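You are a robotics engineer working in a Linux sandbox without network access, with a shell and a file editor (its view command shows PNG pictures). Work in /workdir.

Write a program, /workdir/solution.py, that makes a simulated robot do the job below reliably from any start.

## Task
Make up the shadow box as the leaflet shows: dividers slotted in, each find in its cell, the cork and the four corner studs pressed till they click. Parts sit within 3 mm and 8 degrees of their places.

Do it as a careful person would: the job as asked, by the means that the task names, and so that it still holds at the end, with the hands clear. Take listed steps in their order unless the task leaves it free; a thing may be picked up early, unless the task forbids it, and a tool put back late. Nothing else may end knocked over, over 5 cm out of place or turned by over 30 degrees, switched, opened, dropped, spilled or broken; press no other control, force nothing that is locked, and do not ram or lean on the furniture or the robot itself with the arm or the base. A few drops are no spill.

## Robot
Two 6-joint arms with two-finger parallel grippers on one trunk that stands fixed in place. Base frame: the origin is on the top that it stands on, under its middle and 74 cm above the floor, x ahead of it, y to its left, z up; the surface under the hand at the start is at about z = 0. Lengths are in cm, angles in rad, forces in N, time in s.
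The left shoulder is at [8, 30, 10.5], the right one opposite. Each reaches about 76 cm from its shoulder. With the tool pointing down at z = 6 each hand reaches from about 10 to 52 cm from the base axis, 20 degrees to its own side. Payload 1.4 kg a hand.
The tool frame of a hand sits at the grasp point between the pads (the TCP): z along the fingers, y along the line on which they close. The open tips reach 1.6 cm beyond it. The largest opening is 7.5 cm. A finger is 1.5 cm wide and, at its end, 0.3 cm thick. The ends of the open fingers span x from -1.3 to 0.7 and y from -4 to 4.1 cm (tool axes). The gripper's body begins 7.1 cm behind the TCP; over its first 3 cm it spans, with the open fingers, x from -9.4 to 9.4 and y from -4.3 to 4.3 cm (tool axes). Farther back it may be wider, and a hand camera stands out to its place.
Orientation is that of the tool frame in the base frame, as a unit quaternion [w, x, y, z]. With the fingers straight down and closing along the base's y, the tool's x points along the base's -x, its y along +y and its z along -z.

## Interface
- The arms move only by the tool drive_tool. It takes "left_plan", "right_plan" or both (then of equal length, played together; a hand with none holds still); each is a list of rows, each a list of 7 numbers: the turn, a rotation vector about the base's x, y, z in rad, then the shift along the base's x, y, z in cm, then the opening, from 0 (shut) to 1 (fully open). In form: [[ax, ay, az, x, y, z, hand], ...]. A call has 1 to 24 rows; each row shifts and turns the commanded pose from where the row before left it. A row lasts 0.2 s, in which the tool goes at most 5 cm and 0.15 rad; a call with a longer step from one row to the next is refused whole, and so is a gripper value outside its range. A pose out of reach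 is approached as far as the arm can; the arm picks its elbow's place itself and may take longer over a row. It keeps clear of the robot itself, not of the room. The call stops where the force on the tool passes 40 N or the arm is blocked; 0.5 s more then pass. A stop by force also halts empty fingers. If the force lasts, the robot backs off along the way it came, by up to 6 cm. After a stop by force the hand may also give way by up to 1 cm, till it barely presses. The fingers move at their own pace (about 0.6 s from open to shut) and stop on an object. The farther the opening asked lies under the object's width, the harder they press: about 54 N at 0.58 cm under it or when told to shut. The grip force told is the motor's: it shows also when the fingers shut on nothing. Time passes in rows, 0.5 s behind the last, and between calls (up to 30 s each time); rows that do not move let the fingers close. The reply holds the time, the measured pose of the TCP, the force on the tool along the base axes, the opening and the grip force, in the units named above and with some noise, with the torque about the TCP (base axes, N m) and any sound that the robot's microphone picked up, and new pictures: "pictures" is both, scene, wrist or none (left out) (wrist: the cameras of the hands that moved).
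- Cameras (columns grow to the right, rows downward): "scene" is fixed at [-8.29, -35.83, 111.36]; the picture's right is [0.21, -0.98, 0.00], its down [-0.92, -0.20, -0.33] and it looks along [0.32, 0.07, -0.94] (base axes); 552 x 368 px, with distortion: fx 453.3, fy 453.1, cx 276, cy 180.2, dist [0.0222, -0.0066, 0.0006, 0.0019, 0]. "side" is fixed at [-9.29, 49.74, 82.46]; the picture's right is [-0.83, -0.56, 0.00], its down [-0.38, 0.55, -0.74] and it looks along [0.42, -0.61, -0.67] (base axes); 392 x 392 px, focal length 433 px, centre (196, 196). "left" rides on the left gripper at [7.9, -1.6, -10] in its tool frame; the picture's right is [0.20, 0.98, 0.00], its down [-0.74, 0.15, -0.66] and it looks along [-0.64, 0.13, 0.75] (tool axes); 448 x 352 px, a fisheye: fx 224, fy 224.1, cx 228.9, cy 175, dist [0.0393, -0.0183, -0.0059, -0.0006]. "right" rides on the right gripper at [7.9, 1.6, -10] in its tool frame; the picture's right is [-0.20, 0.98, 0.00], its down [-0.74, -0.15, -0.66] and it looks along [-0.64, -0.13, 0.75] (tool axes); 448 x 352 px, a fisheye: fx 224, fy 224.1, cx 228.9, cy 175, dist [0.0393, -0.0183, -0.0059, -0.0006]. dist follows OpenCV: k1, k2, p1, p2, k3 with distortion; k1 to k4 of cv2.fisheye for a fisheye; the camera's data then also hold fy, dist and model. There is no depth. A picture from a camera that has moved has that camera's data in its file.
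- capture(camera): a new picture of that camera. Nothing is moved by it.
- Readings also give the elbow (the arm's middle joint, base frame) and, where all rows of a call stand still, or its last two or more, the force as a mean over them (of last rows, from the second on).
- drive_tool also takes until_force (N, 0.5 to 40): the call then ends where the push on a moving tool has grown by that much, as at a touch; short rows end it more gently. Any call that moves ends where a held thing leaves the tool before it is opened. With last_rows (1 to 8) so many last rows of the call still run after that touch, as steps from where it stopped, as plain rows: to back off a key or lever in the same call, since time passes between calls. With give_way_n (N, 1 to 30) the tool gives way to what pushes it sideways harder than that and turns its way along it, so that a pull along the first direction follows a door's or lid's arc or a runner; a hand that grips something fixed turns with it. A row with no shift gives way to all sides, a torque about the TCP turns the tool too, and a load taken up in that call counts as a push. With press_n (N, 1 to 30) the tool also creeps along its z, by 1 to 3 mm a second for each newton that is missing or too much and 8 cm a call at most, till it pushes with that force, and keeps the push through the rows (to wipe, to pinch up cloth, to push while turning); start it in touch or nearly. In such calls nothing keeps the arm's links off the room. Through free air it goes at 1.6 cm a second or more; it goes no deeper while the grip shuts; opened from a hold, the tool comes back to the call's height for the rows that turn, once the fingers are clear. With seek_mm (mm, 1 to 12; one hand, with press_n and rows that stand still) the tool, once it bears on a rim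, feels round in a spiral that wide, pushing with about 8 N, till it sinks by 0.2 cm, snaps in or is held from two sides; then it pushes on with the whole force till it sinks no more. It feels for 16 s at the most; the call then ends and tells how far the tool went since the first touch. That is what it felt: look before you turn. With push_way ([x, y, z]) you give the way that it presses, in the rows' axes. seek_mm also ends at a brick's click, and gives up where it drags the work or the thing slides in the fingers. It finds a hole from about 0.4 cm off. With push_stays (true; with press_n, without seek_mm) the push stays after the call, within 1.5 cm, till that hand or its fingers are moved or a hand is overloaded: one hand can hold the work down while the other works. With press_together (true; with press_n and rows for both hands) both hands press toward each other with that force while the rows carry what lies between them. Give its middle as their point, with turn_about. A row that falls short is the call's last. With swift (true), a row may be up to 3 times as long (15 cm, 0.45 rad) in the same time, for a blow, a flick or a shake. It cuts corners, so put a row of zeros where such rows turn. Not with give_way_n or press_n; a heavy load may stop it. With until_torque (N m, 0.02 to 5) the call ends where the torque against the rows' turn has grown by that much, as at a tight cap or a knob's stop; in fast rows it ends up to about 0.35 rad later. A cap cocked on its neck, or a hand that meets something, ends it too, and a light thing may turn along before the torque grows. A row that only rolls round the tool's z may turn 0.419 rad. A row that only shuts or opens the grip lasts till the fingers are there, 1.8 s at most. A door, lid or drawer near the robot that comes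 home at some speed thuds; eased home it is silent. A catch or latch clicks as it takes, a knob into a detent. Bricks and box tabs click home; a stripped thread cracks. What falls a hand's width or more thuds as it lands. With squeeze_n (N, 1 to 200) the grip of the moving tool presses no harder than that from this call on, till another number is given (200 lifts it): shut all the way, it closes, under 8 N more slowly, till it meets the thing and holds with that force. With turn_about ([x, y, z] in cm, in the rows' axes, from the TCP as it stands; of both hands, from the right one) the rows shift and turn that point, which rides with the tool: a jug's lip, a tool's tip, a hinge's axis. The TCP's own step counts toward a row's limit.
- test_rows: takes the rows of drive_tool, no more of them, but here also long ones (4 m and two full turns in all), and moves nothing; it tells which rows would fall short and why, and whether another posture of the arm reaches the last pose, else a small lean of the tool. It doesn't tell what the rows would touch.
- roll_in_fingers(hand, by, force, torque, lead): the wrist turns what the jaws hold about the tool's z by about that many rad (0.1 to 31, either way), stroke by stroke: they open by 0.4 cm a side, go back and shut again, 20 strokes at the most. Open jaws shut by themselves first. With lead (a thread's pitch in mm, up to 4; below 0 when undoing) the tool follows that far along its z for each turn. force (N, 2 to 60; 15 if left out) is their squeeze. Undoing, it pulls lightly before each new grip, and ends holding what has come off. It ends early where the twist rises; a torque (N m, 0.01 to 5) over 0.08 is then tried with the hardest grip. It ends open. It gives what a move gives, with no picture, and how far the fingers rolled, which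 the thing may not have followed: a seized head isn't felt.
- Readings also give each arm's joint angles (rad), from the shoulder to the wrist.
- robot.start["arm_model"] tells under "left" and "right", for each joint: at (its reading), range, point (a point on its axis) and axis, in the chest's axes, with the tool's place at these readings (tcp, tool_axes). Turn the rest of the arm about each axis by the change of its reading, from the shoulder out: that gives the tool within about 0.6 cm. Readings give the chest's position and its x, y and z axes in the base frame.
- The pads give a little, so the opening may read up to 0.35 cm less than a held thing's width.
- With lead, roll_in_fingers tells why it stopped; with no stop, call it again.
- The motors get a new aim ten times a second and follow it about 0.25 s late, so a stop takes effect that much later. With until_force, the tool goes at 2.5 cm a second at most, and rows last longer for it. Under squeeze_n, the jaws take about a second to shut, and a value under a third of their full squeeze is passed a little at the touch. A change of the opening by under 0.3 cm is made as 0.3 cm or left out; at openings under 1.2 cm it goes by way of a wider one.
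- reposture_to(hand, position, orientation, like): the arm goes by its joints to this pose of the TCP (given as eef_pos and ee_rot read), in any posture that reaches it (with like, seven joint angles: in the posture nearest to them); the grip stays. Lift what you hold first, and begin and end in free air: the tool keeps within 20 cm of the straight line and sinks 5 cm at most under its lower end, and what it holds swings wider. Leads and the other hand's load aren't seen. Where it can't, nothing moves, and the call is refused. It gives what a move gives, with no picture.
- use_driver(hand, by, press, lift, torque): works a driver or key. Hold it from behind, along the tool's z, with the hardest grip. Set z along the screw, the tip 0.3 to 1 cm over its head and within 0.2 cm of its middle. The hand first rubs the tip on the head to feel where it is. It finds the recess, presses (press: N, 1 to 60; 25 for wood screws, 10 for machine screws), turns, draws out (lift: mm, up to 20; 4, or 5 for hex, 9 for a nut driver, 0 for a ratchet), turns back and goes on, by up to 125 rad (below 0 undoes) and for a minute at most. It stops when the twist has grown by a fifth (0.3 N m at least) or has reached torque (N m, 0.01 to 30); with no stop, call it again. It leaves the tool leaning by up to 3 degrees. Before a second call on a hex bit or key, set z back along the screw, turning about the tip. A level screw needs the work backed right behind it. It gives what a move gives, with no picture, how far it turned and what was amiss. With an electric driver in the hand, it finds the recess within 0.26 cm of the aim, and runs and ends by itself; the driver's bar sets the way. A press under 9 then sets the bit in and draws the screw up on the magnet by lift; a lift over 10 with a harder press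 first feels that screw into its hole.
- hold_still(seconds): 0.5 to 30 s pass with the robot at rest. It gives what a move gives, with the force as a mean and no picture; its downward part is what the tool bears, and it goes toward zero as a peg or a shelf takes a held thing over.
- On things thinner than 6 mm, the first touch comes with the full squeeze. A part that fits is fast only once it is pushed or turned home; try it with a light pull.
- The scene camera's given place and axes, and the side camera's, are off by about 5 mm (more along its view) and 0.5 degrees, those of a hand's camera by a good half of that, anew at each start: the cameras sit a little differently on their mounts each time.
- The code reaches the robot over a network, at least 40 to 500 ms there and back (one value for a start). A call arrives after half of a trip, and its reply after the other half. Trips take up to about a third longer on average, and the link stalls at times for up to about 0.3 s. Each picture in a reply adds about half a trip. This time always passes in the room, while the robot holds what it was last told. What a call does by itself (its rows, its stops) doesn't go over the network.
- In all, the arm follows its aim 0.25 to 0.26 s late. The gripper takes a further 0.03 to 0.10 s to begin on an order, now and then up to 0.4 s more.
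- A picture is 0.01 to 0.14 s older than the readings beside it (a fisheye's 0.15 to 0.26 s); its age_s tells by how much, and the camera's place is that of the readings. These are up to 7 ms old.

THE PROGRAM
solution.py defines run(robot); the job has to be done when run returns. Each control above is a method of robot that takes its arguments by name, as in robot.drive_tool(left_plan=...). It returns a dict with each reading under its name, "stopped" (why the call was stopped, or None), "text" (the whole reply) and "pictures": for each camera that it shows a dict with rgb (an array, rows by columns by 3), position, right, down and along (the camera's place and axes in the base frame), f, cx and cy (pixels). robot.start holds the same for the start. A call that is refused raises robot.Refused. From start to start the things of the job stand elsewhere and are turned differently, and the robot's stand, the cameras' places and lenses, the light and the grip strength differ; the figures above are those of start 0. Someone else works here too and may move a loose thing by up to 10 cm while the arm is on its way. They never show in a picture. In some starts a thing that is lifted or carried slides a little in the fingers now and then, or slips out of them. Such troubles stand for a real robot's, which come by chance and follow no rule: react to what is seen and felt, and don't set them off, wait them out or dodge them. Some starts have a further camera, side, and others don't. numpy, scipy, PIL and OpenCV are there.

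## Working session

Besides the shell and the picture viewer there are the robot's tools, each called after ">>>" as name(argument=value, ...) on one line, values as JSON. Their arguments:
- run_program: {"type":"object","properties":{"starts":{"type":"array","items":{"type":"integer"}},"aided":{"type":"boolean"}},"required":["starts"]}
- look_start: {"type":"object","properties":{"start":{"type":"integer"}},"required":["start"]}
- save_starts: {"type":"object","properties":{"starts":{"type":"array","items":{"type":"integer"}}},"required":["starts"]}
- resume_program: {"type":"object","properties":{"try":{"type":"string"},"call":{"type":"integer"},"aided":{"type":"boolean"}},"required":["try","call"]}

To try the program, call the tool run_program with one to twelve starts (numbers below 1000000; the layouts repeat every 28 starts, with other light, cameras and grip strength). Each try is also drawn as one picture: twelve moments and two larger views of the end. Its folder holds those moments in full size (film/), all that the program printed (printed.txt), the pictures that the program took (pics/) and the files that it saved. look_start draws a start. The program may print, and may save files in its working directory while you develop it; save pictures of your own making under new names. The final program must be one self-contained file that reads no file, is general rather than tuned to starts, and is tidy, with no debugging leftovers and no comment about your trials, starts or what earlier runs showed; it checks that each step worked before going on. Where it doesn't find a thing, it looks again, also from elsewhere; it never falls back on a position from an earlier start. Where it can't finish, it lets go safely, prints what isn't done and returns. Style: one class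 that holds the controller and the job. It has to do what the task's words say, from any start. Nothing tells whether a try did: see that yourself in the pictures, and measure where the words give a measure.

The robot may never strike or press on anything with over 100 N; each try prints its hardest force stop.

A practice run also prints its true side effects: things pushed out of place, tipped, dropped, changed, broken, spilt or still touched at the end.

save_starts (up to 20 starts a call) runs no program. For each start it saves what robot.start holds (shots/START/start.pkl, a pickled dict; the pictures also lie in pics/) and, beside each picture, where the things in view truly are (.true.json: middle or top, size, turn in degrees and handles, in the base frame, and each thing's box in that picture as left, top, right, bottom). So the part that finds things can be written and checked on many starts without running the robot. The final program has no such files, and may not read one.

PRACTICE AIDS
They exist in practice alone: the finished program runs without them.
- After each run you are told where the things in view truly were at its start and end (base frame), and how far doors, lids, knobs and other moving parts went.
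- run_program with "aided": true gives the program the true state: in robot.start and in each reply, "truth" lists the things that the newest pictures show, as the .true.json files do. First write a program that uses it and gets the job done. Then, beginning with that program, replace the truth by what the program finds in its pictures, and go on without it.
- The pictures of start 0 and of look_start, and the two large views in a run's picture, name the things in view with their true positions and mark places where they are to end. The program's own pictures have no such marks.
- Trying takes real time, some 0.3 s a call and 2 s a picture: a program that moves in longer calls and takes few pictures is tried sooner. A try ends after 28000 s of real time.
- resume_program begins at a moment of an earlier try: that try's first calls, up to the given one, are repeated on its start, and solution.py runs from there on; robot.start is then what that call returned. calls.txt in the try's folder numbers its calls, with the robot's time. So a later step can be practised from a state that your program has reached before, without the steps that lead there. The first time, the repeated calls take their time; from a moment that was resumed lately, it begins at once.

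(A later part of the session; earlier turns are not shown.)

```bash
cd /workdir; cat src/n_find.py; cat src/e_things.py
```

```text
    # ---- finding the parts

    def open_table(self, spots, margin):
        """Which spots (x, y) lie on the table, at least margin from its edge, the box, the leaflet and the robot."""
        points = np.c_[spots.reshape(-1, 2), np.zeros(spots.size // 2)]
        in_box = abs(apply(inverse(self.box()), points)[:, :2]) - (BOX_LENGTH, BOX_WIDTH)
        gaps = [norm(np.maximum(in_box, 0), axis=1) + np.minimum(in_box.max(1), 0), leaflet_gap(apply(inverse(self.leaflet), points)),
                *[distance - points[:, :2] @ (x, y) for x, y, distance in self.table], distance_to(FEET, points + (0, 0, 0.1))]
        return (np.min(gaps, 0) > margin).reshape(spots.shape[:-1])

    def ground(self, kind, where):
        """The height of what a part stands on there: the rack's plate or the table."""
        on_rack = distance_to(RACK, apply(inverse(self.rack) @ levelled(where, 0.25), kind.face * (1, 1, 0)))
        return PLATE * (kind.racked and np.mean(on_rack < 0) > 0.25)

    def others_in(self, view, but=None):
        """The models that may hide something in a view, with their poses in the camera's axes."""
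        return [(solid, inverse(view.camera) @ where) for solid, where in self.obstacles(but) if solid is not RACK and solid is not FEET]

    def measure(self, part, view, where, reach, turn, height_spread=0.15):
        """Fit a part that stands within reach of a pose, turned by up to turn. The rating goes from 0 to 1."""
        kind, expected = part.kind, inverse(view.camera) @ where
        others = [(solid, T) for solid, T in self.others_in(view, part)
                  if 1 < norm(T[:3, 3] - expected[:3, 3]) < solid.reach + kind.radius + 6]
        turn = min(turn, kind.period / 2)
        turns = np.linspace(-turn, turn, 2 * round(turn * kind.radius / 0.2) + 1)
        spread = [0.5, 0.5, height_spread, 0.008, 0.008, 0.1 if kind.period else 1e-4]
        starts = scan(view, kind.solid, expected, reach, turns if len(turns) > 1 else [0], 0.15, others)[:3]
        if kind.racked and norm(expected[:3, 3]) < 23:
            starts += [start @ pose((x, 0, 0)) for start in starts[:1] for x in np.linspace(-0.75, 0.75, 10)]
        fits = [fit(view, kind.solid, start, spread, (2.5, 2, 2, 1.5), others=others) for start in starts]
        for found in fits:
            found.rating = found.share * looks_like(kind, view, found.pose)
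            if not kind.racked and not self.in_box(where):
                found.rating *= stands_on_table(kind, view, found.pose, others)
            found.place = view.camera @ found.pose
        return max(fits, key=lambda found: found.rating, default=Record(rating=0.0, place=where))

    def sights_of(self, kind, where, views):
        """The views that show a part at this pose, the best first."""
        points = apply(where, np.c_[kind.around[::7], kind.around[::7, 0] * 0 + kind.height / 2])
        rated = [(self.shows(view.camera, view, points).mean() ** 2 / norm(view.camera[:3, 3] - where[:3, 3]), view) for view in views]
        return [view for merit, view in sorted(rated, key=lambda pair: -pair[0]) if merit > 0.003]

    def rate_candidate(self, part, where, views):
        """The rating and the pose of a part near this pose, by the views that show it best."""
        kind = part.kind
        where = levelled(where, self.ground(kind, where))
        found = [self.measure(part, view, where, 1.2 + kind.radius / 8, np.pi if kind.radius < 3 else 0.05)
                 for view in self.sights_of(kind, where, views)[:3]]
        if not found:
            return 0.0, where
        best = max(found, key=lambda each: each.rating)
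        agreeing = sum(each.rating for each in found if norm(each.place[:2, 3] - best.place[:2, 3]) < 1)
        return (best.rating + agreeing / len(found)) / 2 * (1.6 if kind.solid.drawn else 1), levelled(best.place, where[2, 3])

    def assign(self, parts, rated):
        """Put the parts at the best of the rated poses that are free. Returns the least of their ratings."""
        ratings = []
        for part in parts:
            part.pose = None
        for rating, where in sorted(rated, key=lambda pair: -pair[0]):
            body = apply(where, parts[0].kind.face * (1, 1, 0.5))
            if len(ratings) < len(parts) and rating > GLIMPSED and np.mean(self.gap_to_things(body) < 0.2) < 0.15:
                parts[len(ratings)].pose = where
                ratings.append(rating)
        return ratings[-1] if len(ratings) == len(parts) else 0.0

    def search(self, parts, views, centre=None):
        """Look for these parts of one kind in the views, round a place or all over. Returns the least rating."""
        kind = parts[0].kind
        if centre is None:
            grid = np.stack(np.meshgrid(np.arange(-12, 76, 0.3), np.arange(-86, 86, 0.3), indexing="ij"), -1)
        else:
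            steps = np.arange(-13 - kind.radius, 13 + kind.radius, 0.3)
            grid = np.stack(np.meshgrid(steps, steps, indexing="ij"), -1) + centre[:2, 3]
        allowed = self.open_table(grid, 0)
        for wrong_kind, spot in self.mirages:
            allowed &= (wrong_kind is not kind) | (norm(grid - spot, axis=2) > 1.5)
        tried, rated, least = [], [], 0.0
        for some in [views] + [views[i::4] for i in range(4) if len(views) > max(i, 1)]:
            for where in find_candidates(kind, some, grid, allowed, 2 * len(parts) + 3):
                if all(norm(where[:2, 3] - other[:2, 3]) > 1 for other in tried):
                    tried.append(where)
                    self.assign(parts, [])
                    rated.append(self.rate_candidate(parts[0], where, views))
                    least = self.assign(parts, rated)
                    if least > 0.72 and len(tried) > 2 * len(parts) - 1:
                        return least
            if least > 0.62:
                break
        return least

    def take_stock(self, views):
        """Find every loose part whose place isn't known."""
        for kind in sorted(KINDS, key=lambda each: -each.radius):
            wanted = [part for part in self.parts if part.kind is kind and self.place_of(part) is None]
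            if wanted:
                self.search(wanted, views)
# ------------------------------------------------------------------------------------------ the things

FLOOR, RIM = 0.66, 3.14
BOX_LENGTH, BOX_WIDTH, INNER_LENGTH, INNER_WIDTH = 12.9, 7.2, 11.8, 6.1  # all from the middle
CORNER_PINS = [(i * 12.35, j * 6.65) for i, j in ((-1, -1), (-1, 1), (1, 1), (1, -1))]


def cell(column, row):
    """The middle of a cell; columns count from the leaflet's left, row 1 is the far one and -1 the near one."""
    return (column - 1.5) * 6, row * 3.15


def box_model():
    cones, blocks, lines = [], [], []

    def post(place, radius, bottom, top, rounded=False):
        cones.append((*place, radius, radius, bottom, top - rounded * radius * 0.6))
        lines.extend([circle(*place, radius, bottom, 0.4), circle(*place, radius * (0.7 if rounded else 1), top, 0.4)])

    def block(place, a, b, bottom, top):
        blocks.append((*place, a, b, bottom, top))
        lines.append(block_edges(*blocks[-1]))

    for place in (cell(0, 1), cell(3, -1)):
        post(place, 0.28, FLOOR, 2.52, rounded=True)
    for place in (cell(0, -1), cell(3, 1)):
        post(place, 0.79, FLOOR, 2.13)
        post(place, 0.285, 2.13, 4.1, rounded=True)
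    post(cell(2, 1), 1.43, FLOOR, 1.29)
    lines.append(circle(*cell(2, 1), 1.06, 1.29, 0.4))
    post(cell(2, -1), 1.05, FLOOR, 1.56)
    post(cell(2, -1), 0.52, 1.56, 2.96, rounded=True)
    block(cell(1, 1), 0.79, 1.49, FLOOR, 2.31)
    block(cell(1, 1), 0.27, 0.77, 2.31, 2.78)
    block(cell(1, -1), 1.48, 2.59, FLOOR, 2.46)
    lines.append(rectangle(*cell(1, -1), 1.14, 2.26, 2.46))
    cones += [(*place, 0.17, 0.17, RIM, 3.7) for place in CORNER_PINS]
    lines.append(rectangle(0, 0, BOX_LENGTH, BOX_WIDTH, RIM))
    for side in (-1, 1):
        blocks += [(side * 12.35, 0, 0.55, BOX_WIDTH, 0, RIM), (0, side * 6.65, BOX_LENGTH, 0.55, 0, RIM)]
        for x in (-9, -3, 3, 9):
            lines += [rectangle(x * 1.004, side * 3.19, 2.68, 2.87, FLOOR, 0.75),
                      line((x - 2.5, side * INNER_WIDTH, RIM), (x + 2.5, side * INNER_WIDTH, RIM), 0.6)]
        for other in (-1, 1):
            x, y = side * INNER_LENGTH, side * INNER_WIDTH
            lines += [line((x, other * 0.5, RIM), (x, other * 5.8, RIM), 0.6),
                      line((x, other * 0.23, 1), (x, other * 0.23, RIM), 0.7)]
            lines += [line((slot + other * 0.23, y, 1), (slot + other * 0.23, y, RIM), 0.7) for slot in (-6, 0, 6)]
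    return model(cones, blocks, lines)


def open_fingers_model():
    """The outline of the fully open fingers as a hand's camera sees them, in the tool's axes."""
    lines = []
    for side in (-1, 1):
        outer, knee, shoulder, back, middle, root, tip, tip_end = (
            (x, side * (FULL_OPENING / 2 + y), z) for x, y, z in
            ((0.63, 0.298, 1.3), (0.66, 0.731, -1.25), (0.678, 2.192, -4.8), (-0.504, -0.018, 1.5),
             (-3.264, 0.097, -1.6), (-5.355, 0.249, -4), (0.522, 0, 1.6), (0.522, 0.12, 1.6)))
        lines += [line(outer, knee, 0.3), line(knee, shoulder), line(back, middle), line(middle, root, 0.7),
                  line(tip, tip_end, 0.04)]
    return model(lines=lines)


def fingers_model(opening):
    """The fingers and the front of the gripper's body as blocks, in the tool's axes."""
    levels, backs, thicknesses = np.array(FINGER_SECTIONS)[::-1].T
    blocks = [(-4.3, 0, 5.1, 4.3, -11, -6.5)]
    for z in np.arange(TIP, -6.5, -0.45):
        back, thickness = np.interp(z - 0.3, levels, backs), np.interp(z - 0.3, levels, thicknesses)
        blocks += [((0.66 + back) / 2, side * (opening + thickness) / 2, (0.66 - back) / 2, thickness / 2, z - 0.45, z)
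                   for side in (-1, 1)]
    return model(blocks=blocks)


def rack_model():
    clips = [(i * 4, y + j * 0.53, 0.78, 0.27, PLATE, 1.2) for i in (-1, 1) for j in (-1, 1) for y in (-6.75, -2.25, 2.25, 6.75)]
    return model(blocks=[(0, 0, RACK_WIDTH, RACK_LENGTH, 0, PLATE), *clips])


def divider_model(half_length, notches, from_top):
    """A strip that stands on its edge along x, notched to half its height."""
    open_side, whole_side, middle = (2.55, 0.03, 1.27) if from_top else (0.03, 2.55, 1.3)
    ends = [-half_length, *[x + side * 0.26 for x in notches for side in (-1, 1)], half_length]
    corners, blocks = [], [(0, 0, half_length, 0.205, *sorted((whole_side, middle)))]
    for a, b in zip(ends[::2], ends[1::2]):
        corners += [(a, middle), (a, open_side), (b, open_side), (b, middle)]
        blocks.append(((a + b) / 2, 0, (b - a) / 2, 0.205, 0.03, 2.55))
    corners[0], corners[-1] = (-half_length, whole_side), (half_length, whole_side)
    lines = []
    for (x, z), (next_x, next_z) in zip(corners, corners[1:] + corners[:1]):
        lines += [line((x, y, z), (next_x, y, next_z), 0.7 if z == next_z else 0.25) for y in (-0.205, 0.205)]
        lines.append(line((x, -0.16, z), (x, 0.16, z), 0.05))
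    return model(blocks=blocks, lines=lines)


def disc_model(radius):
    return turned_model([(radius, radius, 0.03, 0.77)], [(radius, 0.03), (radius, 0.77), (0.36, 0.77)])


def cog_model(teeth, radius, half_tooth):
    tooth = [(radius - 0.23, -half_tooth), (radius, -half_tooth), (radius, half_tooth), (radius - 0.23, half_tooth)]
    corners = [corner for k in range(teeth) for corner in tooth @ flat_pose(0, 0, -2 * np.pi * (k + 0.6) / teeth)[:2, :2]]
    return model([(0, 0, radius - 0.05, radius - 0.05, 0, 0.78)], lines=[outline(corners, 0.78, 1), circle(0, 0, 0.36, 0.78, 0.22)])


def domino_model():
    pips = [circle(i * 0.55, j * 1.1 + i * 0.55, 0.165, 0.86) for i in (-1, 0, 1) for j in (-1, 1)]
    block = (0, 0, 1.085, 2.18, 0.03, 0.86)
    return model(blocks=[block], lines=[block_edges(*block, 0.3), *pips])


def mask_model():
    """The mask with its hair toward y: the strokes of its outline, ears, face, brows, eyes, nose, hair and mouth."""
    strokes = [[(0, 2.22), (0.34, 2.01), (0.69, 1.68), (0.95, 1.16), (1.1, 0.51), (1.08, -0.49), (1.03, -0.97),
                (0.82, -1.44), (0.52, -1.87), (0, -2.21)],
               [(1.27, 0.08), (1.45, -0.19), (1.47, -0.52), (1.28, -0.92), (1.1, -0.98)],
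               [(0.54, 1.5), (0.71, 0.91), (0.79, 0.36), (0.78, -0.89), (0.6, -1.39), (0.43, -1.77)],
               [(0, -0.06), (0.35, 0.33), (0.72, 0.33)], [(0.17, -0.2), (0.52, -0.13), (0.7, 0)],
               [(0.13, -0.3), (0.13, -0.87), (0.24, -1.13), (0, -1.25)], [(0, 0.55), (0.37, 0.9), (0.6, 0.89)],
               [(0, 1.52), (0.55, 1.62)], [(0, -1.52), (0.3, -1.57), (0, -1.77)]]
    lines = [outline(np.multiply(stroke, (side, 1)), 0.88, 0.22, closed=False) for stroke in strokes for side in (-1, 1)]
    return model([(0, y, 0.8, 0.8, 0, 0.87) for y in (-1.45, 1.45)],
                 [(0, 0, 1.12, 1.4, 0, 0.87), (0, -0.42, 1.5, 0.45, 0, 0.87)], lines, drawn=True)


PLATE, RACK_LENGTH, RACK_WIDTH = 0.5, 8.5, 5.5
FEET = model([(0, 0, 5, 5, 0, 4)], [(6, y, 3.6, 10.1, 0, 0.2) for y in (-30, 30)])  # of the mast and the arms
BOX, RACK, OPEN_FINGERS = box_model(), rack_model(), open_fingers_model()
SPOOL = turned_model([(1.17, 1.17, 0, 0.33), (1.14, 1.14, 0.33, 2.47), (1.17, 1.17, 2.47, 2.8)],
                     [(1.17, 0), (1.17, 2.47), (1.17, 2.8), (0.355, 2.8)])
BOTTLE = turned_model([(0.98, 0.98, 0, 2.05), (0.776, 0.776, 2.05, 2.75), (0.837, 0.837, 2.75, 3.03)],
                      [(0.98, 0), (0.776, 2.31), (0.837, 3.03), (0.574, 3.04)])
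CORK = turned_model([(0.38, 0.6, 0, 0.4), (0.7, 0.78, 0.4, 1.4)], [(0.38, 0), (0.7, 0.4), (0.78, 1.4)])
THIMBLE = turned_model([(0.96, 0.6, 0, 2.14)], [(0.96, 0), (0.605, 2.14)])
STUD = turned_model([(0.62, 0.62, 0, 0.56)], [(0.62, 0)], dome=(0.62, 0.56, 0.42))


def kind_of(name, solid, colours, goals, entry, band, holds, period=0.0, pressed=False, play=0.1, bright=False):
    """A kind of part.

    Its colour, as (warmth, greenness), lies between a pale and a strong one; a bright part is lighter than the table.
    Its goals are its bottom's poses in the box. It meets what takes it at the height entry, where it may be off by play.
    The fingers take it by the band between two heights, at one of its holds (width, x, y, the tool's yaw).
    Its period is the least turn that leaves it as it was; a round part has none.
    """
    width = holds[0][0]
    height = sum(solid.dome[1:]) if solid.dome else solid.lines[:, 2].max()
    steps = np.arange(-90, 91) * 0.15
    plane = np.stack(np.meshgrid(steps, steps[70:111], [0]), -1).reshape(-1, 3)
    tall = (0, 0, 0, 0, -9, 9)
    gap = distance_to(model(solid.cones + tall, solid.blocks + tall), plane)
    spins = [flat_pose(0, 0, turn) for turn in np.arange(0, 2 * np.pi - 0.01, period or 15 * DEG)]
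    return Record(name=name, solid=solid, colours=np.array(colours), goals=goals, entry=entry, band=band, holds=holds, period=period,
                  spins=spins, pressed=pressed, play=play, bright=bright, racked=width < 1, height=height,
                  radius=norm(plane[gap < 0.1], axis=1).max(), face=plane[gap < -min(0.3, 0.35 * width)] + (0, 0, height),
                  around=plane[(gap > 0.35) & (gap < 0.8), :2])


def in_cell(column, row, z):
    return [flat_pose(*cell(column, row), 0, z)]


def across(width, teeth=np.inf):
    """The one hold of a round part; on a cog it puts two teeth against each finger."""
    return [(width, 0, 0, 2 * np.pi * 0.1 / teeth + np.pi / 2)]


WOOD = (0.4, 0.07), (0.6, 0.09)
KINDS = [  # in the leaflet's order
    kind_of("long divider", divider_model(12.13, (-6, 0, 6), True), WOOD, [flat_pose(0, 0, 0, FLOOR)], RIM, (1.3, 2.55),
            [(0.4, -4.2, 0, 0), (0.4, 1.6, 0, 0)], np.pi, play=0.05),
    kind_of("short divider", divider_model(6.41, (0,), False), WOOD, [flat_pose(x, 0, np.pi / 2, FLOOR) for x in (-6, 0, 6)],
            RIM, (1.3, 2.55), [(0.4, -2.2, 0, 0)], np.pi, play=0.05),
    kind_of("bottle", BOTTLE, ((-0.35, -0.07), (-1.3, -0.11)), in_cell(2, 1, FLOOR), 1.29, (1.0, 2.0), across(2.0), play=0.05),
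    kind_of("teal spool", SPOOL, ((-0.7, 0.34), (-1.05, 0.51)), in_cell(3, -1, FLOOR), 2.52, (1.5, 2.8), across(2.35)),
    kind_of("red spool", SPOOL, ((0.8, -0.37), (1.25, -0.54)), in_cell(0, 1, FLOOR), 2.52, (1.5, 2.8), across(2.35)),
    kind_of("cork", CORK, ((0.62, 0.12), (0.8, 0.12)), in_cell(2, 1, FLOOR + 2.6), FLOOR + 3.1, (0.7, 1.4), across(1.6), pressed=True),
    kind_of("large bead", disc_model(1.46), ((0.5, -0.02), (1.5, 0.11)), in_cell(0, -1, 2.13), 4.1, (0.1, 0.8), across(3.0)),
    kind_of("large cog", cog_model(14, 1.66, 0.18), ((0.5, 0.14), (1.0, 0.29)), in_cell(3, 1, 2.13), 4.1, (0.1, 0.8),
            across(3.35, 14), 2 * np.pi / 14),
    kind_of("small bead", disc_model(1.0), ((0.0, 0.28), (0.12, 0.55)), in_cell(0, -1, 2.93), 4.1, (0.15, 0.8), across(2.1)),
    kind_of("small cog", cog_model(10, 1.12, 0.16), ((-0.08, 0.01), (0.0, 0.02)), in_cell(3, 1, 2.93), 4.1, (0.15, 0.8),
            across(2.25, 10), 2 * np.pi / 10, bright=True),
    kind_of("thimble", THIMBLE, ((-0.08, 0.02), (0.06, 0.04)), in_cell(2, -1, 1.56), 2.96, (0.3, 1.1), across(1.75)),
    kind_of("domino", domino_model(), ((-0.07, 0.02), (0.18, 0.04)), in_cell(1, -1, 2.2), 2.42, (0.35, 0.9),
            [(2.2, 0, 0, np.pi / 2), (4.4, 0, 0, 0)], np.pi, bright=True),
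    kind_of("mask", mask_model(), ((0.05, 0.01), (0.24, 0.02)), in_cell(1, 1, 2.31), 2.78, (0.1, 0.9),
            [(3.1, 0, -0.37, -np.pi / 2), (3.1, 0, -0.37, np.pi / 2), (4.5, 0, 0, 0), (4.5, 0, 0, np.pi)], 2 * np.pi),
    kind_of("corner stud", STUD, ((0.5, 0.17), (1.35, 0.38)), [flat_pose(*pin, 0, RIM) for pin in CORNER_PINS], 3.7, (0.15, 0.6),
            across(1.25), pressed=True)]
LEANS = np.array([0, 10, -10, 20, -20, 30, -30, 38, -38, 45]) * DEG
CELL_POINTS = np.array([(x, y, 2) for x in np.linspace(-12, 12, 7) for y in (-6, 0, 6)])
PAD = np.array([(x, 0, z) for z in np.arange(TIP, -1.3, -0.05) for x in np.arange(0.63, -3, -0.05)
                if x > np.interp(z, (-1.25, TIP), (-3.0, -0.5))])


def hold_pose(kind, hold, lean, aside=0.0):
    """The tool's pose in a part's axes: the fingers' lowest corner at the foot of its band, the pads' middle aside from the hold."""
    T = tool_pose((0, 0, 0), 0, lean)
    pad = apply(T, PAD)
    lift = kind.band[0] - pad[:, 2].min()
    touching = pad[pad[:, 2] + lift < min(kind.band[1], kind.band[0] + 0.8)]
    return flat_pose(*hold[1:]) @ shifted(T, (aside - touching[:, 0].mean(), 0, lift))


def grips_of(kind):
    """All ways to grip a part, the handiest first; each has a width, a price and the tool's pose in the part's axes."""
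    grips = [Record(width=hold[0], pose=hold_pose(kind, hold, lean, aside),
                    price=4 * lean ** 2 + 4 * abs(aside) + 1.5 * (hold[0] > kind.holds[0][0]))
             for hold in kind.holds for lean in LEANS for aside in ((0,) if kind.racked or lean > 0.55 else (0, 0.55, -0.55))]
    return sorted(grips, key=lambda grip: grip.price)


GRIPS = {kind.name: grips_of(kind) for kind in KINDS}
LEAFLET_WIDTH, LEAFLET_HEIGHT, LEAFLET_LEAN = 21.0, 28.0, 30 * DEG  # half the width; the height along its slope


def leaflet_gap(points):
    """The distance of points from the leaflet and its stand; its foot lies along y and it leans toward x."""
    x, y, z = points.T
    sin, cos = np.sin(LEAFLET_LEAN), np.cos(LEAFLET_LEAN)
    gaps = np.stack([np.maximum(z * sin - x * cos, x - 22), abs(y) - LEAFLET_WIDTH, z - LEAFLET_HEIGHT * cos])
    return norm(np.maximum(gaps, 0), axis=0) + np.minimum(gaps.max(0), 0)
```

```bash
cd /workdir; cat tools/devjob.py; cat tools/lg.sh; cat tools/sol_full.py; grep -l "pop" runs/02[46]_*/log.txt runs/02[46]_*/calls.txt
```

```text
# logging subclass for practice runs
from dev import *
def f(a,n=2): return '['+' '.join(f'%.{n}f'%x for x in np.ravel(a))+']'
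class Dev(ShadowBoxJob):
    target=None
    def log(s,*a):
        with open('log.txt','a') as o: print(f"#{s.robot.n} t{s.reply['time']:.0f}",*a,file=o)
    def snap(s,name):
        d={k:v for k,v in s.__dict__.items() if k not in('robot','views','reply','lastbox','stances')}
        d['parts']=[Record(**{**vars(p),'kind':Record(name=p.kind.name)}) for p in s.parts]
        if s.held: d['held']=Record(**{**vars(s.held),'part':[i for i,p in enumerate(s.parts) if p is s.held.part][0]})
        pickle.dump(d,open(f'snap_{s.robot.n}_{name}.pkl','wb'))
    def drive(s,hand,*a,**k):
        ok=super().drive(hand,*a,**k)
        extra=[l for l in s.reply['text'].split('\n') if not l.startswith(('left_','right_','chest','time','left joints','right joints','stops so far'))]
        if not ok or extra: s.log('drive',ok,s.reply['stopped'],extra)
        return ok
    def miss(s,hand):
        if not(s.held and s.target is not None and s.seen is not None): return ''
        T=s.tool(hand); P=T@s.held.pose; G=s.seen@s.target; d=flat_pose(0,0,-yaw_of(T))[:3,:3]@(P[:3,3]-G[:3,3])
        return 'miss '+f(d)+' %.0f'%(offset(G,P)[5]*1e3)
    def settle(s,hand,T,tol,*a,**k):
        n=s.robot.n; ok=super().settle(hand,T,tol,*a,**k); h=s.tool(hand)
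        s.log(' settle',ok,'n',s.robot.n-n,'err',f(h[:3,3]-T[:3,3]),s.miss(hand)); return ok
    def glide(s,hand,T,push=0,**k):
        ok=super().glide(hand,T,push,**k); s.log(' glide',sys._getframe(1).f_code.co_name,push or '','err',f(s.tool(hand)[:3,3]-T[:3,3]),'F',f(s.reply[hand+'_force'],0),s.miss(hand)); return ok
    def calibrate(s,close):
        ok=super().calibrate(close); s.log('calibrate',ok,len(close),f(s.state[BOX_STATE])); return ok
    def take_stock(s,views):
        super().take_stock(views); s.log('STOCK missing',[p.kind.name for p in s.parts if s.place_of(p) is None]); s.snap('stock')
    def plan_for(s,parts):
        p=super().plan_for(parts); s.snap('plan')
        s.log('PLAN',*( (p.part.kind.name,p.hand,'lean %.0f'%(np.arcsin(norm(p.grip[:2,2]))/DEG),'cost %.1f'%p.cost,'w%.1f/%.1f lead %.0f gap %.1f'%(p.width,p.pick.opening,norm(p.pick.lift[:2]),min(guard_gap(q,p.pick.opening) for q in p.pick.ends)),'from',f(p.part.pose[:2,3],0),'to',f(p.target[:2,3],0),'relay' if p.seat is None else '') if p else [None])); return p
    def measure(s,part,view,where,*a,**k):
        r=super().measure(part,view,where,*a,**k)
        if sys._getframe(1).f_code.co_name in('sight','pick_up'): s.log(' measure',part.kind.name,'%.2f'%r.rating,f(offset(where,r.place)[[0,1,2,5]]))
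        return r
    def feel_table(s,hand,T):
        h=super().feel_table(hand,T); s.log(' table',h and round(h,2)); return h
    def close_on(s,plan,where):
        ok=super().close_on(plan,where); s.log(' close',ok,s.reply[plan.hand+'_opening'],s.reply[plan.hand+'_finger_force'],f(offset(inverse(plan.grip),s.held.pose)[:3]) if ok else ''); s.snap('close'); return ok
    def match_held(s,*a):
        r=super().match_held(*a); s.merits.append(r.merit); return r
    def fit_held(s,view):
        s.merits=[]; b=s.held.pose; ok=super().fit_held(view); s.log(' held merit',' '.join('%.2f'%m for m in s.merits),f(s.held.pose[:3,3]-b[:3,3]),f(offset(b,s.held.pose)[3:]*1e3,0),'SLID' if s.held.doubt else '',s.miss(view.hand))
        s.pic(view,'held',[(s.held.part.kind.solid,inverse(s.mount(view.hand))@s.held.pose,())]); return ok
    def bear_on(s,e):
        super().bear_on(e); s.log(' BLOCKED excess %.2f'%e,s.miss(s.held.hand))
    def fit_box(s,view,others=(),**k):
        r=super().fit_box(view,others,**k)
        if sys._getframe(1).f_code.co_name=='fitted':
            o=offset(s.box(),s.camera(view.hand,view.q)@r.pose); s.log(' box share %.2f n %d'%(r.share,r.count),f(o[:3]),f(o[3:]*1e3,0)); s.lastbox=(s.filled_box(),r.pose,others)
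        return r
    def sight_box(s,view):
        s.seen=super().sight_box(view); return s.seen
    def pic(s,view,name,items):
        with open('fits.pkl','ab') as o: pickle.dump((s.robot.n,name,view.hand,view.gripper,items+[getattr(s,'lastbox',None)]),o)
    def check_seat(s,part,view,box):
        kind, expected = part.kind, inverse(view.camera) @ box @ part.seat
        c=fit(view, kind.solid, expected, [0.2, 0.2, 0.05, 0.03, 0.03, 0.1 if kind.period else 1e-4], (4, 3, 2, 1.5), others=s.others_in(view, part)); m=offset(expected,c.pose)
        ok=super().check_seat(part,view,box)
        s.log('SEATED' if ok else 'UNSEEN',part.kind.name,'rating %.2f share %.2f n %d'%(c.share*(.5+.5*looks_like(kind,view,c.pose)),c.share,c.count),f(m[:3]),f(m[3:]*1e3,0))
        s.pic(view,'seated',[(part.kind.solid,c.pose,())])
        return ok
    def inspect(s,parts,hand):
        if len(parts)>1: s.log('FINAL'); s.snap('final')
        super().inspect(parts,hand)
        for p in parts:
            if not p.confirmed: s.log('MISPLACED',p.kind.name,p.pose is not None and f(p.pose[:3,3]))
    def wiggle(s,r):
        super().wiggle(r); s.log(' WIGGLE',sys._getframe(1).f_code.co_name,s.miss(s.held.hand))
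    def insert(s,seat,box):
        s.target=seat; ok=super().insert(seat,box); s.log('insert',ok,s.miss(s.held.hand)); s.target=None; return ok
    def pick_up(s,plan):
        ok=super().pick_up(plan); s.log('pick',ok); return ok
for _n in 'lose look_again look_everywhere set_down square_up find_box_again deliver'.split():
    def _w(s,*a,_n=_n,**k):
        if _n!='deliver': s.log(_n.upper())
        r=getattr(ShadowBoxJob,_n)(s,*a,**k)
        if _n!='deliver' or not r: s.log(' ',_n,'->',r)
        return r
    setattr(Dev,_n,_w)
class Abort(Exception): pass
_old=Dev.log
def _log(s,*a):
    _old(s,*a)
    if a and a[0] in ('LOSE','LOOK_EVERYWHERE','SET_DOWN','LOOK_AGAIN','FIND_BOX_AGAIN','SQUARE_UP'):
        s.troubles=getattr(s,'troubles',0)+1
        if s.troubles>getattr(s,'patience',99): raise Abort()
    if a and str(a[0]).startswith('PLAN') and s.reply['time']>getattr(s,'limit',1e9): raise Abort()
Dev.log=_log
#!/bin/bash
# lg.sh RUN from to
awk -v a=$2 -v b=$3 '{n=substr($1,2)+0; if (n>=a && n<=b) print}' /workdir/runs/$1/log.txt | cut -c1-${4:-130}
import sys; sys.path.insert(0,'/workdir/tools')
from devjob import *
import resource,traceback
def run(robot):
    job=Dev(Rec(robot)); job.patience=12; job.limit=2200; job.log(SOURCE)
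    for stage in (job.make_up,job.wind_up):
        try: stage()
        except Abort: print('aborted'); job.patience=999
        except Exception as e: job.log('EXC',traceback.format_exc()); print('EXC',repr(e)[:100])
    m=[p.kind.name for p in job.parts if p.seat is None]; print('missing',len(m),m[:1],'unseen',[p.kind.name for p in job.parts if p.seat is not None and not p.confirmed])
    u=resource.getrusage(resource.RUSAGE_SELF); job.log('cpu',u.ru_utime,'mem',u.ru_maxrss)
runs/024_start67/log.txt
runs/024_start78/log.txt
runs/026_start84/log.txt
runs/026_start93/log.txt
```

```bash
cd /workdir; grep -n -i "pop" runs/02[46]_*/log.txt | cut -c1-330; cat tools/replay.py
```

```text
runs/024_start67/log.txt:436:#429 t750 drive True None ['heard: pop']
runs/024_start67/log.txt:471:#460 t805 drive True None ['heard: pop']
runs/024_start78/log.txt:510:#524 t1120 drive True None ['heard: pop']
runs/026_start84/log.txt:535:#645 t1179 drive True None ['heard: pop']
runs/026_start93/log.txt:583:#588 t1165 drive True None ['heard: pop']
# helpers to look at recorded runs with the job's state from the snapshots
from dev import *
import glob,re
def snaps(run): return sorted((int(re.search(r'snap_(\d+)',f).group(1)),f) for f in glob.glob(f'/workdir/runs/{run}/snap_*'))
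_C={}
def calls_of(run):
    if run not in _C: _C.clear(); _C[run]=calls(f'/workdir/runs/{run}/calls.pkl')
    return _C[run]
def job_at(run,n,after=False):
    C=calls_of(run); S=snaps(run); f=([f for m,f in S if m>=n] or [S[-1][1]])[0] if after else [f for m,f in S if m<n][-1]
    job=ShadowBoxJob(Record(start=C[0][2])); d=pickle.load(open(f,'rb')); job.__dict__.update(d)
    for p in job.parts:
        k=[k for k in KINDS if k.name==p.kind.name][0]
        if p.seat is not None: p.seat=min(k.goals,key=lambda g:norm(g[:2,3]-p.seat[:2,3]))
        p.kind=k
    if job.held and isinstance(job.held.part,int): job.held.part=job.parts[job.held.part]
    return job
def view_at(job,run,n):
    C=calls_of(run); m=n
    while 'time' not in C[m][2]: m-=1
    job.reply=C[m][2]
    while not C[n][2].get('pictures'): n-=1
    name,p=list(C[n][2]['pictures'].items())[0]; return job.view_of(name,p)
def log_of(run):
    out=[]; kind=hand=None
    for l in open(f'/workdir/runs/{run}/log.txt'):
        m=re.match(r'#(\d+) t\d+ +(.*)',l)
        if not m: continue
        p=re.match(r'PLAN (.*) (left|right) lean',m.group(2))
        if p: kind=[k for k in KINDS if k.name==p.group(1)][0]; hand=p.group(2)
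        out.append((int(m.group(1)),m.group(2),kind,hand))
    return out
def fits_of(run): return calls(f'/workdir/runs/{run}/fits.pkl')
```

```bash
cd /workdir; tools/lg.sh 026_start84 630 660; echo; tools/lg.sh 026_start93 572 592; echo; tools/lg.sh 024_start67 418 432; echo;  tools/lg.sh 024_start78 512 530
```

```text
#631 t1161  settle True n 2 err [0.01 0.06 0.09] miss [-0.14 0.07 0.95] 0
#632 t1163  glide lower_to  err [0.01 0.20 0.30] F [-1 2 3] miss [-0.28 -0.00 0.12] 2
#633 t1164  glide press 6 err [0.01 0.15 0.23] F [0 0 9] miss [-0.26 0.01 0.03] 4
#634 t1166  glide press 12 err [-0.02 0.12 0.18] F [-1 1 16] miss [-0.22 0.00 -0.02] 4
#635 t1167  glide press 18 err [-0.06 0.09 0.15] F [-1 1 20] miss [-0.17 -0.02 -0.05] 6
#636 t1168  glide press 21.5 err [-0.16 -0.01 0.01] F [0 -1 24] miss [-0.03 -0.06 -0.19] 7
#637 t1170  glide press 25 err [-0.26 -0.10 -0.28] F [0 1 26] miss [0.11 -0.09 -0.48] 5
#638 t1171  glide press 29 err [-0.26 -0.14 -0.33] F [0 1 30] miss [0.15 -0.07 -0.53] 5
#639 t1173  glide ease  err [0.12 0.38 0.60] F [-1 -2 3] miss [-0.28 -0.15 0.07] 8
#640 t1173  box share 0.82 n 158 [-0.40 -0.07 -0.05] [-3 8 -4]
#640 t1173  held merit 1.00 [-0.01 -0.00 0.00] [-0 0 -0]  miss [-0.03 -0.01 0.07] 8
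#640 t1173 insert False miss [-0.03 -0.01 0.07] 8
#641 t1174  glide ease  err [0.04 -0.01 0.03] F [-2 1 1] 
#642 t1175  glide rise  err [-0.04 -0.23 -0.70] F [1 -1 -5] 
#642 t1175   deliver -> False
#642 t1175 SET_DOWN
#644 t1177  held merit 0.92 [0.00 0.01 -0.00] [-0 0 0]  
#645 t1179 drive True None ['heard: pop']
#645 t1179  settle False n 1 err [-0.24 0.19 2.16] 
#645 t1179  table None
#646 t1180  glide rise  err [-0.01 -0.04 -0.44] F [1 2 -1] 
#648 t1182  held merit 0.92 [-0.03 -0.00 0.01] [-0 0 -0]  
#649 t1184  settle True n 1 err [0.01 0.13 0.23] 
#650 t1186  glide feel_table  err [-0.14 -0.01 0.70] F [1 1 7] 
#650 t1186  table 0.15
#651 t1187  glide ease  err [-0.02 -0.00 0.03] F [1 2 1] 
#653 t1190  glide rise  err [0.05 -0.30 -0.65] F [0 0 -1] 
#653 t1190   set_down -> True
#653 t1190 PLAN corner stud right lean 10 cost 1.5 w1.2/3.2 lead 0 gap 7.6 from [17 0] to [21 -6] 
#655 t1196  measure corner stud 0.92 [-0.02 0.10 0.01 0.00]
#656 t1198  settle True n 1 err [-0.02 0.24 0.01] 
#657 t1200  glide feel_table  err [0.14 0.48 0.72] F [-1 2 6] 
#657 t1200  table 0.17
#660 t1206  settle True n 3 err [0.05 0.12 -0.01] 

#572 t1140  glide rise  err [-0.16 0.14 -0.83] F [-1 1 -6] 
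#572 t1140   deliver -> False
#572 t1140 SET_DOWN
#574 t1143  held merit 0.56 0.84 [0.11 -0.00 -0.02] [0 -1 -0]  
#575 t1146  settle False n 1 err [-0.17 0.11 2.11] 
#575 t1146  table None
#576 t1147  glide rise  err [0.10 -0.26 -0.66] F [1 -2 -4] 
#578 t1149  held merit 0.91 [-0.11 0.00 0.02] [0 -0 -0]  
#579 t1151  settle False n 1 err [-0.00 -0.40 2.08] 
#579 t1151  table None
#580 t1153  glide rise  err [-0.01 -0.13 -0.55] F [1 0 -5] 
#582 t1155  held merit 0.46 0.75 [-0.01 0.00 0.00] [0 -0 0]  
#583 t1158  settle False n 1 err [-0.18 -0.27 2.09] 
#583 t1158  table None
#584 t1159  glide rise  err [0.13 -0.30 -0.62] F [-1 0 -5] 
#586 t1161  held merit 0.69 [-0.05 0.01 0.01] [0 -0 0]  
#587 t1163  settle False n 1 err [-0.30 -0.42 2.05] 
#587 t1163  table None
#588 t1165 drive True None ['heard: pop']
#588 t1165  glide rise  err [0.03 -0.65 -0.01] F [0 1 -1] 
#590 t1168  held merit 1.00 [0.04 0.01 -0.01] [-0 0 0]  
#591 t1170  settle True n 1 err [-0.16 -0.18 0.12] 
#592 t1172  glide feel_table  err [-0.06 0.07 0.67] F [-1 -0 5] 
#592 t1172  table 0.12

#419 t734  box share 0.84 n 177 [0.10 0.02 0.06] [-4 -4 -0]
#419 t734  held merit 1.00 n 13 [0.00 -0.00 -0.00] [0 0 -0]  
#421 t738  settle True n 2 err [0.02 -0.03 -0.08] miss [-0.04 -0.01 0.93] -1
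#422 t738  box share 0.80 n 126 [-0.02 0.08 0.02] [-4 -4 3]
#422 t738  held merit 1.00 n 13 [0.03 0.01 -0.00] [-0 0 0]  miss [0.04 0.12 0.95] -5
#424 t742  settle True n 2 err [-0.10 0.01 -0.01] miss [0.05 0.09 0.85] -3
#425 t744  glide insert  err [0.02 -0.02 0.31] F [0 -1 1] miss [-0.03 -0.01 0.12] 3
#426 t745  glide press 6 err [-0.02 0.01 0.25] F [-1 0 6] miss [0.00 0.02 0.06] 3
#427 t747  glide press 12 err [-0.05 0.05 0.14] F [-0 -1 14] miss [0.06 0.03 -0.06] 0
#428 t749 drive True None ['heard: snap']
#428 t749  glide press 18 err [-0.09 0.08 0.00] F [-2 1 19] miss [0.11 0.05 -0.20] -1
#428 t749 insert True miss [0.11 0.05 -0.20] -1
#429 t750 drive True None ['heard: pop']
#429 t750  glide ease  err [0.07 -0.09 0.36] F [-1 1 -1] 
#431 t752  glide rise  err [0.12 0.05 -0.01] F [-1 -0 -1] 
#431 t752  box share 0.85 n 148 [-0.04 -0.03 0.02] [-6 -4 0]
#431 t752 UNSEEN corner stud rating 0.40 share 0.40 n 11 [-0.14 -0.24 -0.01] [1 -1 0]

#512 t1096  glide ease  err [0.14 -0.38 0.94] F [3 -1 5] miss [0.03 -0.00 -0.13] 9
#513 t1096  box share 0.82 n 173 [0.04 -0.04 -0.05] [-2 1 1]
#513 t1096  held merit 0.78 n 11 [0.01 -0.00 0.00] [0 0 -0]  miss [-0.00 -0.04 -0.13] 7
#517 t1106  settle True n 4 err [0.04 -0.05 0.00] miss [0.01 0.13 0.86] -2
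#518 t1108  glide insert  err [-0.03 0.12 0.21] F [2 -1 2] miss [-0.07 -0.03 0.02] -0
#519 t1110  glide press 6 err [0.00 0.24 0.08] F [1 -1 7] miss [-0.19 -0.07 -0.12] -2
#520 t1112  glide press 12 err [0.00 0.27 -0.02] F [0 0 12] miss [-0.22 -0.09 -0.22] -4
#521 t1114  glide press 18 err [0.00 0.28 -0.22] F [-1 1 19] miss [-0.23 -0.10 -0.42] -2
#522 t1116  glide press 24 err [-0.15 0.41 -0.40] F [1 -0 24] miss [-0.25 -0.32 -0.60] -1
#523 t1117 drive True None ['heard: snap']
#523 t1117  glide press 29 err [-0.21 0.51 -0.86] F [2 -1 28] miss [-0.30 -0.44 -1.06] -2
#523 t1117 insert True miss [-0.30 -0.44 -1.06] -2
#524 t1120 drive True None ['heard: pop']
#524 t1120  glide ease  err [0.22 -0.28 0.95] F [-1 -0 2] 
#525 t1121 drive True None ['heard: snap']
#526 t1123  glide rise  err [0.03 0.20 -0.26] F [4 -4 1] 
#526 t1123  box share 0.88 n 215 [-0.08 0.08 -0.02] [-3 -2 0]
#526 t1123 SEATED corner stud rating 0.95 share 0.95 n 18 [-0.08 0.02 0.00] [-1 -0 -0]
#526 t1123 FINAL
#527 t1123  box share 0.87 n 202 [-0.04 0.03 -0.04] [-3 -1 0]
#527 t1123 SEATED long divider rating 0.92 share 0.92 n 71 [-0.00 0.01 0.00] [-8 6 -3]
#527 t1123 SEATED short divider rating 0.89 share 0.89 n 33 [0.00 -0.13 -0.01] [2 -1 -10]
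#527 t1123 SEATED short divider rating 0.95 share 0.95 n 36 [0.00 -0.05 -0.00] [6 4 -1]
#527 t1123 SEATED short divider rating 1.00 share 1.00 n 28 [0.00 -0.10 -0.01] [13 1 -5]
#527 t1123 SEATED cork rating 0.94 share 0.94 n 33 [0.15 0.03 -0.00] [2 16 -0]
#527 t1123 SEATED teal spool rating 0.91 share 0.91 n 106 [0.08 -0.01 -0.00] [-16 13 -0]
#527 t1123 SEATED red spool rating 0.86 share 0.86 n 37 [0.11 0.03 -0.01] [1 13 -0]
#527 t1123 SEATED small bead rating 0.98 share 0.98 n 39 [-0.10 0.03 0.02] [-4 19 0]
#527 t1123 SEATED small cog rating 0.82 share 0.82 n 36 [-0.06 -0.02 0.01] [6 14 22]
#527 t1123 SEATED thimble rating 0.91 share 0.91 n 39 [-0.06 0.01 0.01] [-6 4 -0]
#527 t1123 SEATED domino rating 0.97 share 0.97 n 95 [-0.02 0.03 0.01] [-9 18 12]
#527 t1123 SEATED mask rating 0.60 share 0.60 n 75 [-0.07 0.02 0.01] [-4 -9 -2]
#527 t1123 UNSEEN corner stud rating 0.57 share 0.57 n 13 [0.17 0.23 -0.01] [-1 1 0]
#527 t1123 UNSEEN corner stud rating 0.00 share 0.00 n 0 [0.00 0.00 0.00] [0 0 0]
#527 t1123 SEATED corner stud rating 0.79 share 0.79 n 15 [-0.10 -0.04 0.01] [1 -1 -0]
#527 t1123 SEATED corner stud rating 0.94 share 0.94 n 16 [-0.04 0.01 0.00] [-0 -1 -0]
#529 t1129  box share 0.78 n 314 [-0.16 -0.09 -0.07] [-6 6 -0]
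#529 t1129 UNSEEN corner stud rating 0.00 share 0.00 n 0 [0.00 0.00 0.00] [0 0 0]
#529 t1129 SEATED corner stud rating 1.00 share 1.00 n 17 [0.03 0.02 0.00] [-1 0 0]
```

```bash
cd /workdir; tools/lg.sh 026_start84 596 632; echo; tools/lg.sh 024_start67 431 470
```

```text
#596 t1111  glide ease  err [0.24 0.31 0.57] F [-2 2 2] miss [-0.42 -0.07 0.08] 1
#597 t1111  box share 0.81 n 152 [-0.39 -0.04 -0.02] [-2 8 -12]
#597 t1111  held merit 1.00 [0.01 -0.00 -0.00] [-0 0 -0]  miss [-0.02 -0.00 0.06] 13
#598 t1113  settle True n 1 err [-0.02 0.01 -0.06] miss [0.09 0.06 0.80] -0
#599 t1115  glide lower_to  err [0.07 0.17 0.26] F [-1 0 1] miss [-0.10 0.07 0.07] -2
#600 t1116  glide press 6 err [0.06 0.14 0.23] F [-1 2 7] miss [-0.07 0.08 0.03] -1
#601 t1118  glide press 12 err [0.00 0.11 0.18] F [-1 0 14] miss [-0.02 0.04 -0.02] -1
#602 t1119  glide press 18 err [-0.03 0.06 0.13] F [-1 -0 19] miss [0.03 0.04 -0.06] -1
#603 t1120  glide press 21.5 err [-0.06 0.02 0.08] F [-0 0 23] miss [0.08 0.03 -0.11] -1
#604 t1122  glide press 25 err [-0.16 -0.16 -0.20] F [-1 2 26] miss [0.31 0.03 -0.40] -1
#605 t1123  glide press 29 err [-0.19 -0.17 -0.34] F [-0 2 28] miss [0.33 0.00 -0.54] 1
#606 t1125  glide ease  err [0.21 0.34 0.61] F [-1 0 3] miss [-0.11 0.03 0.08] -1
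#607 t1125  box share 0.84 n 154 [-0.23 -0.01 0.01] [-1 6 -10]
#607 t1125  held merit 0.92 [-0.01 0.01 0.00] [-0 0 0]  miss [0.00 -0.01 0.07] 3
#610 t1131  settle True n 3 err [-0.01 -0.03 0.04] miss [-0.06 -0.08 0.90] -4
#611 t1133  glide lower_to  err [0.06 0.13 0.30] F [-0 1 2] miss [-0.24 -0.10 0.11] -1
#612 t1134  glide press 6 err [0.05 0.10 0.26] F [0 2 8] miss [-0.20 -0.11 0.06] 1
#613 t1136  glide press 12 err [0.04 0.08 0.20] F [-0 1 14] miss [-0.18 -0.11 -0.00] 1
#614 t1137  glide press 18 err [-0.01 0.07 0.16] F [0 1 19] miss [-0.15 -0.14 -0.04] 2
#615 t1138  glide press 21.5 err [-0.04 -0.02 0.06] F [-0 0 22] miss [-0.06 -0.13 -0.14] 4
#616 t1140  glide press 25 err [-0.16 -0.15 -0.24] F [-0 1 26] miss [0.14 -0.16 -0.44] 3
#617 t1141  glide press 29 err [-0.18 -0.21 -0.36] F [-1 1 28] miss [0.20 -0.15 -0.56] 3
#618 t1143  glide ease  err [0.19 0.33 0.63] F [-1 -0 2] miss [-0.22 -0.15 0.07] 2
#619 t1143  box share 0.84 n 161 [-0.35 -0.04 -0.05] [-2 8 -5]
#619 t1143  held merit 0.77 [0.00 0.00 -0.00] [-0 0 0]  miss [0.01 -0.02 0.09] 4
#620 t1145  settle True n 1 err [0.01 -0.02 0.12] miss [0.11 -0.07 0.98] -4
#621 t1147  glide lower_to  err [0.08 0.17 0.28] F [-0 1 4] miss [-0.11 -0.10 0.09] 1
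#622 t1148  glide press 6 err [0.07 0.13 0.25] F [-1 -1 8] miss [-0.07 -0.09 0.05] 1
#623 t1150  glide press 12 err [0.05 0.12 0.21] F [-1 -0 14] miss [-0.05 -0.10 0.01] 4
#624 t1151  glide press 18 err [0.05 0.08 0.17] F [-1 0 20] miss [-0.02 -0.09 -0.03] 4
#625 t1152  glide press 21.5 err [0.00 0.06 0.10] F [-0 0 23] miss [0.02 -0.12 -0.10] 4
#626 t1154  glide press 25 err [-0.09 -0.13 -0.20] F [-1 2 26] miss [0.26 -0.11 -0.40] 3
#627 t1155  glide press 29 err [-0.13 -0.16 -0.34] F [-0 0 28] miss [0.31 -0.13 -0.54] 3
#628 t1157  glide ease  err [0.21 0.31 0.62] F [-0 0 4] miss [-0.10 -0.10 0.08] 2
#629 t1157  box share 0.85 n 164 [-0.24 -0.13 -0.03] [-1 7 -8]
#629 t1157  held merit 0.85 [0.00 -0.00 -0.00] [0 -0 -0]  miss [0.01 -0.01 0.08] 9
#631 t1161  settle True n 2 err [0.01 0.06 0.09] miss [-0.14 0.07 0.95] 0
#632 t1163  glide lower_to  err [0.01 0.20 0.30] F [-1 2 3] miss [-0.28 -0.00 0.12] 2

#431 t752  glide rise  err [0.12 0.05 -0.01] F [-1 -0 -1] 
#431 t752  box share 0.85 n 148 [-0.04 -0.03 0.02] [-6 -4 0]
#431 t752 UNSEEN corner stud rating 0.40 share 0.40 n 11 [-0.14 -0.24 -0.01] [1 -1 0]
#433 t757  box share 0.84 n 280 [-0.00 -0.12 0.14] [-4 -2 -7]
#433 t757 UNSEEN corner stud rating 0.35 share 0.70 n 16 [0.13 -0.08 0.01] [-0 2 0]
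#435 t761  box share 0.79 n 249 [-0.05 0.04 -0.01] [-5 -3 2]
#435 t761 UNSEEN corner stud rating 0.37 share 0.62 n 5 [0.02 0.01 0.00] [1 0 0]
#437 t765  box share 0.80 n 284 [-0.10 -0.02 -0.06] [-0 5 -1]
#437 t765 UNSEEN corner stud rating 0.00 share 0.00 n 0 [0.00 0.00 0.00] [0 0 0]
#440 t772  box share 0.90 n 309 [0.18 -0.03 0.20] [-5 -7 -4]
#440 t772 SEATED corner stud rating 0.64 share 0.64 n 25 [-0.03 0.04 -0.00] [2 -0 -0]
#440 t772 PLAN corner stud left lean 10 cost 1.9 w1.2/3.2 lead 0 gap 18.3 from [42 15] to [21 11] 
#444 t782  measure corner stud 1.00 [0.03 -0.18 -0.03 -0.00]
#446 t785  settle True n 2 err [0.03 -0.02 0.10] 
#447 t787  glide feel_table  err [-0.02 0.01 0.29] F [4 -2 3] 
#448 t788  glide feel_table  err [-0.03 -0.02 0.72] F [1 1 5] 
#448 t788  table -0.28
#449 t790  settle True n 1 err [-0.05 0.06 -0.04] 
#450 t791  close True 1.17 58.1 [0.03 0.05 0.14]
#451 t793  glide rise  err [-0.12 0.01 -0.73] F [-0 0 -1] 
#451 t793  held merit 1.00 n 12 [-0.04 -0.00 -0.01] [0 -0 -0]  
#451 t793 pick True
#453 t795  box share 0.85 n 221 [0.01 -0.13 -0.09] [1 5 -4]
#453 t795  held merit 0.92 n 12 [-0.00 -0.00 0.00] [0 -0 -0]  
#454 t798  settle True n 1 err [0.03 -0.12 0.10] miss [0.05 0.10 1.11] -2
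#455 t798  box share 0.81 n 190 [-0.10 0.07 -0.10] [-0 7 3]
#455 t798  held merit 1.00 n 12 [0.02 0.00 0.00] [-0 0 0]  miss [0.15 0.09 1.11] -7
#456 t800  settle True n 1 err [0.03 0.04 0.01] miss [-0.04 -0.01 0.87] 2
#457 t801  glide insert  err [0.00 0.02 0.33] F [1 -0 4] miss [-0.01 -0.01 0.14] 3
#458 t803  glide press 6 err [0.01 0.02 0.25] F [0 0 10] miss [-0.02 -0.00 0.05] 2
#459 t804 drive True None ['heard: snap']
#459 t804  glide press 12 err [-0.05 0.01 0.18] F [-1 2 15] miss [0.03 -0.03 -0.02] 2
#459 t804 insert True miss [0.03 -0.03 -0.02] 2
#460 t805 drive True None ['heard: pop']
#460 t805  glide ease  err [-0.07 -0.13 0.18] F [-1 1 2] 
#462 t808  glide rise  err [-0.13 0.12 -0.40] F [-1 1 -0] 
#462 t808  box share 0.83 n 201 [0.00 -0.08 -0.10] [1 5 -1]
#462 t808 UNSEEN corner stud rating 0.35 share 0.35 n 6 [0.24 0.05 -0.01] [-0 2 0]
#465 t815  box share 0.80 n 269 [0.04 -0.02 0.14] [-2 -1 -1]
#465 t815 UNSEEN corner stud rating 0.47 share 0.47 n 18 [0.02 -0.03 -0.00] [-2 -2 -0]
#467 t819  box share 0.82 n 251 [0.01 0.08 0.00] [-6 -5 6]
#467 t819 UNSEEN corner stud rating 0.00 share 0.00 n 0 [0.00 0.00 0.00] [0 0 0]
#469 t824  box share 0.82 n 277 [-0.11 0.01 -0.05] [-0 4 2]
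#469 t824 SEATED corner stud rating 0.63 share 0.63 n 12 [0.19 -0.04 -0.01] [1 2 -0]
#469 t824 FINAL
#470 t824  box share 0.83 n 274 [-0.05 0.00 -0.04] [-0 4 1]
#470 t824 SEATED long divider rating 0.80 share 0.80 n 57 [0.00 -0.01 0.00] [4 -3 -0]
#470 t824 SEATED short divider rating 1.00 share 1.00 n 45 [0.00 -0.15 0.00] [-77 -1 1]
#470 t824 SEATED short divider rating 0.67 share 0.67 n 30 [-0.00 0.15 0.00] [28 -2 2]
#470 t824 SEATED short divider rating 0.83 share 0.83 n 20 [-0.00 0.03 0.00] [-5 2 6]
#470 t824 SEATED cork rating 0.89 share 0.89 n 31 [-0.03 0.03 0.01] [19 -9 0]
#470 t824 SEATED teal spool rating 0.81 share 0.81 n 94 [0.03 -0.00 0.01] [1 -5 -0]
#470 t824 SEATED red spool rating 0.67 share 0.67 n 52 [0.07 0.01 -0.00] [16 0 -0]
#470 t824 SEATED small bead rating 0.74 share 0.74 n 26 [-0.01 -0.00 0.01] [10 16 0]
#470 t824 SEATED small cog rating 0.77 share 0.77 n 34 [0.10 0.07 0.01] [15 -17 -5]
#470 t824 SEATED thimble rating 0.81 share 0.81 n 35 [-0.01 0.00 -0.00] [-13 -3 -0]
#470 t824 SEATED domino rating 0.86 share 0.98 n 44 [-0.05 -0.03 0.00] [4 -1 2]
#470 t824 UNSEEN mask rating 0.00 share 0.00 n 0 [0.00 0.00 0.00] [0 0 0]
#470 t824 UNSEEN corner stud rating 0.00 share 0.00 n 0 [0.00 0.00 0.00] [0 0 0]
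#470 t824 SEATED corner stud rating 0.67 share 0.67 n 14 [0.20 -0.05 -0.01] [1 1 0]
#470 t824 UNSEEN corner stud rating 0.00 share 0.00 n 0 [0.00 0.00 0.00] [0 0 0]
#470 t824 UNSEEN corner stud rating 0.00 share 0.00 n 0 [0.00 0.00 0.00] [0 0 0]
```

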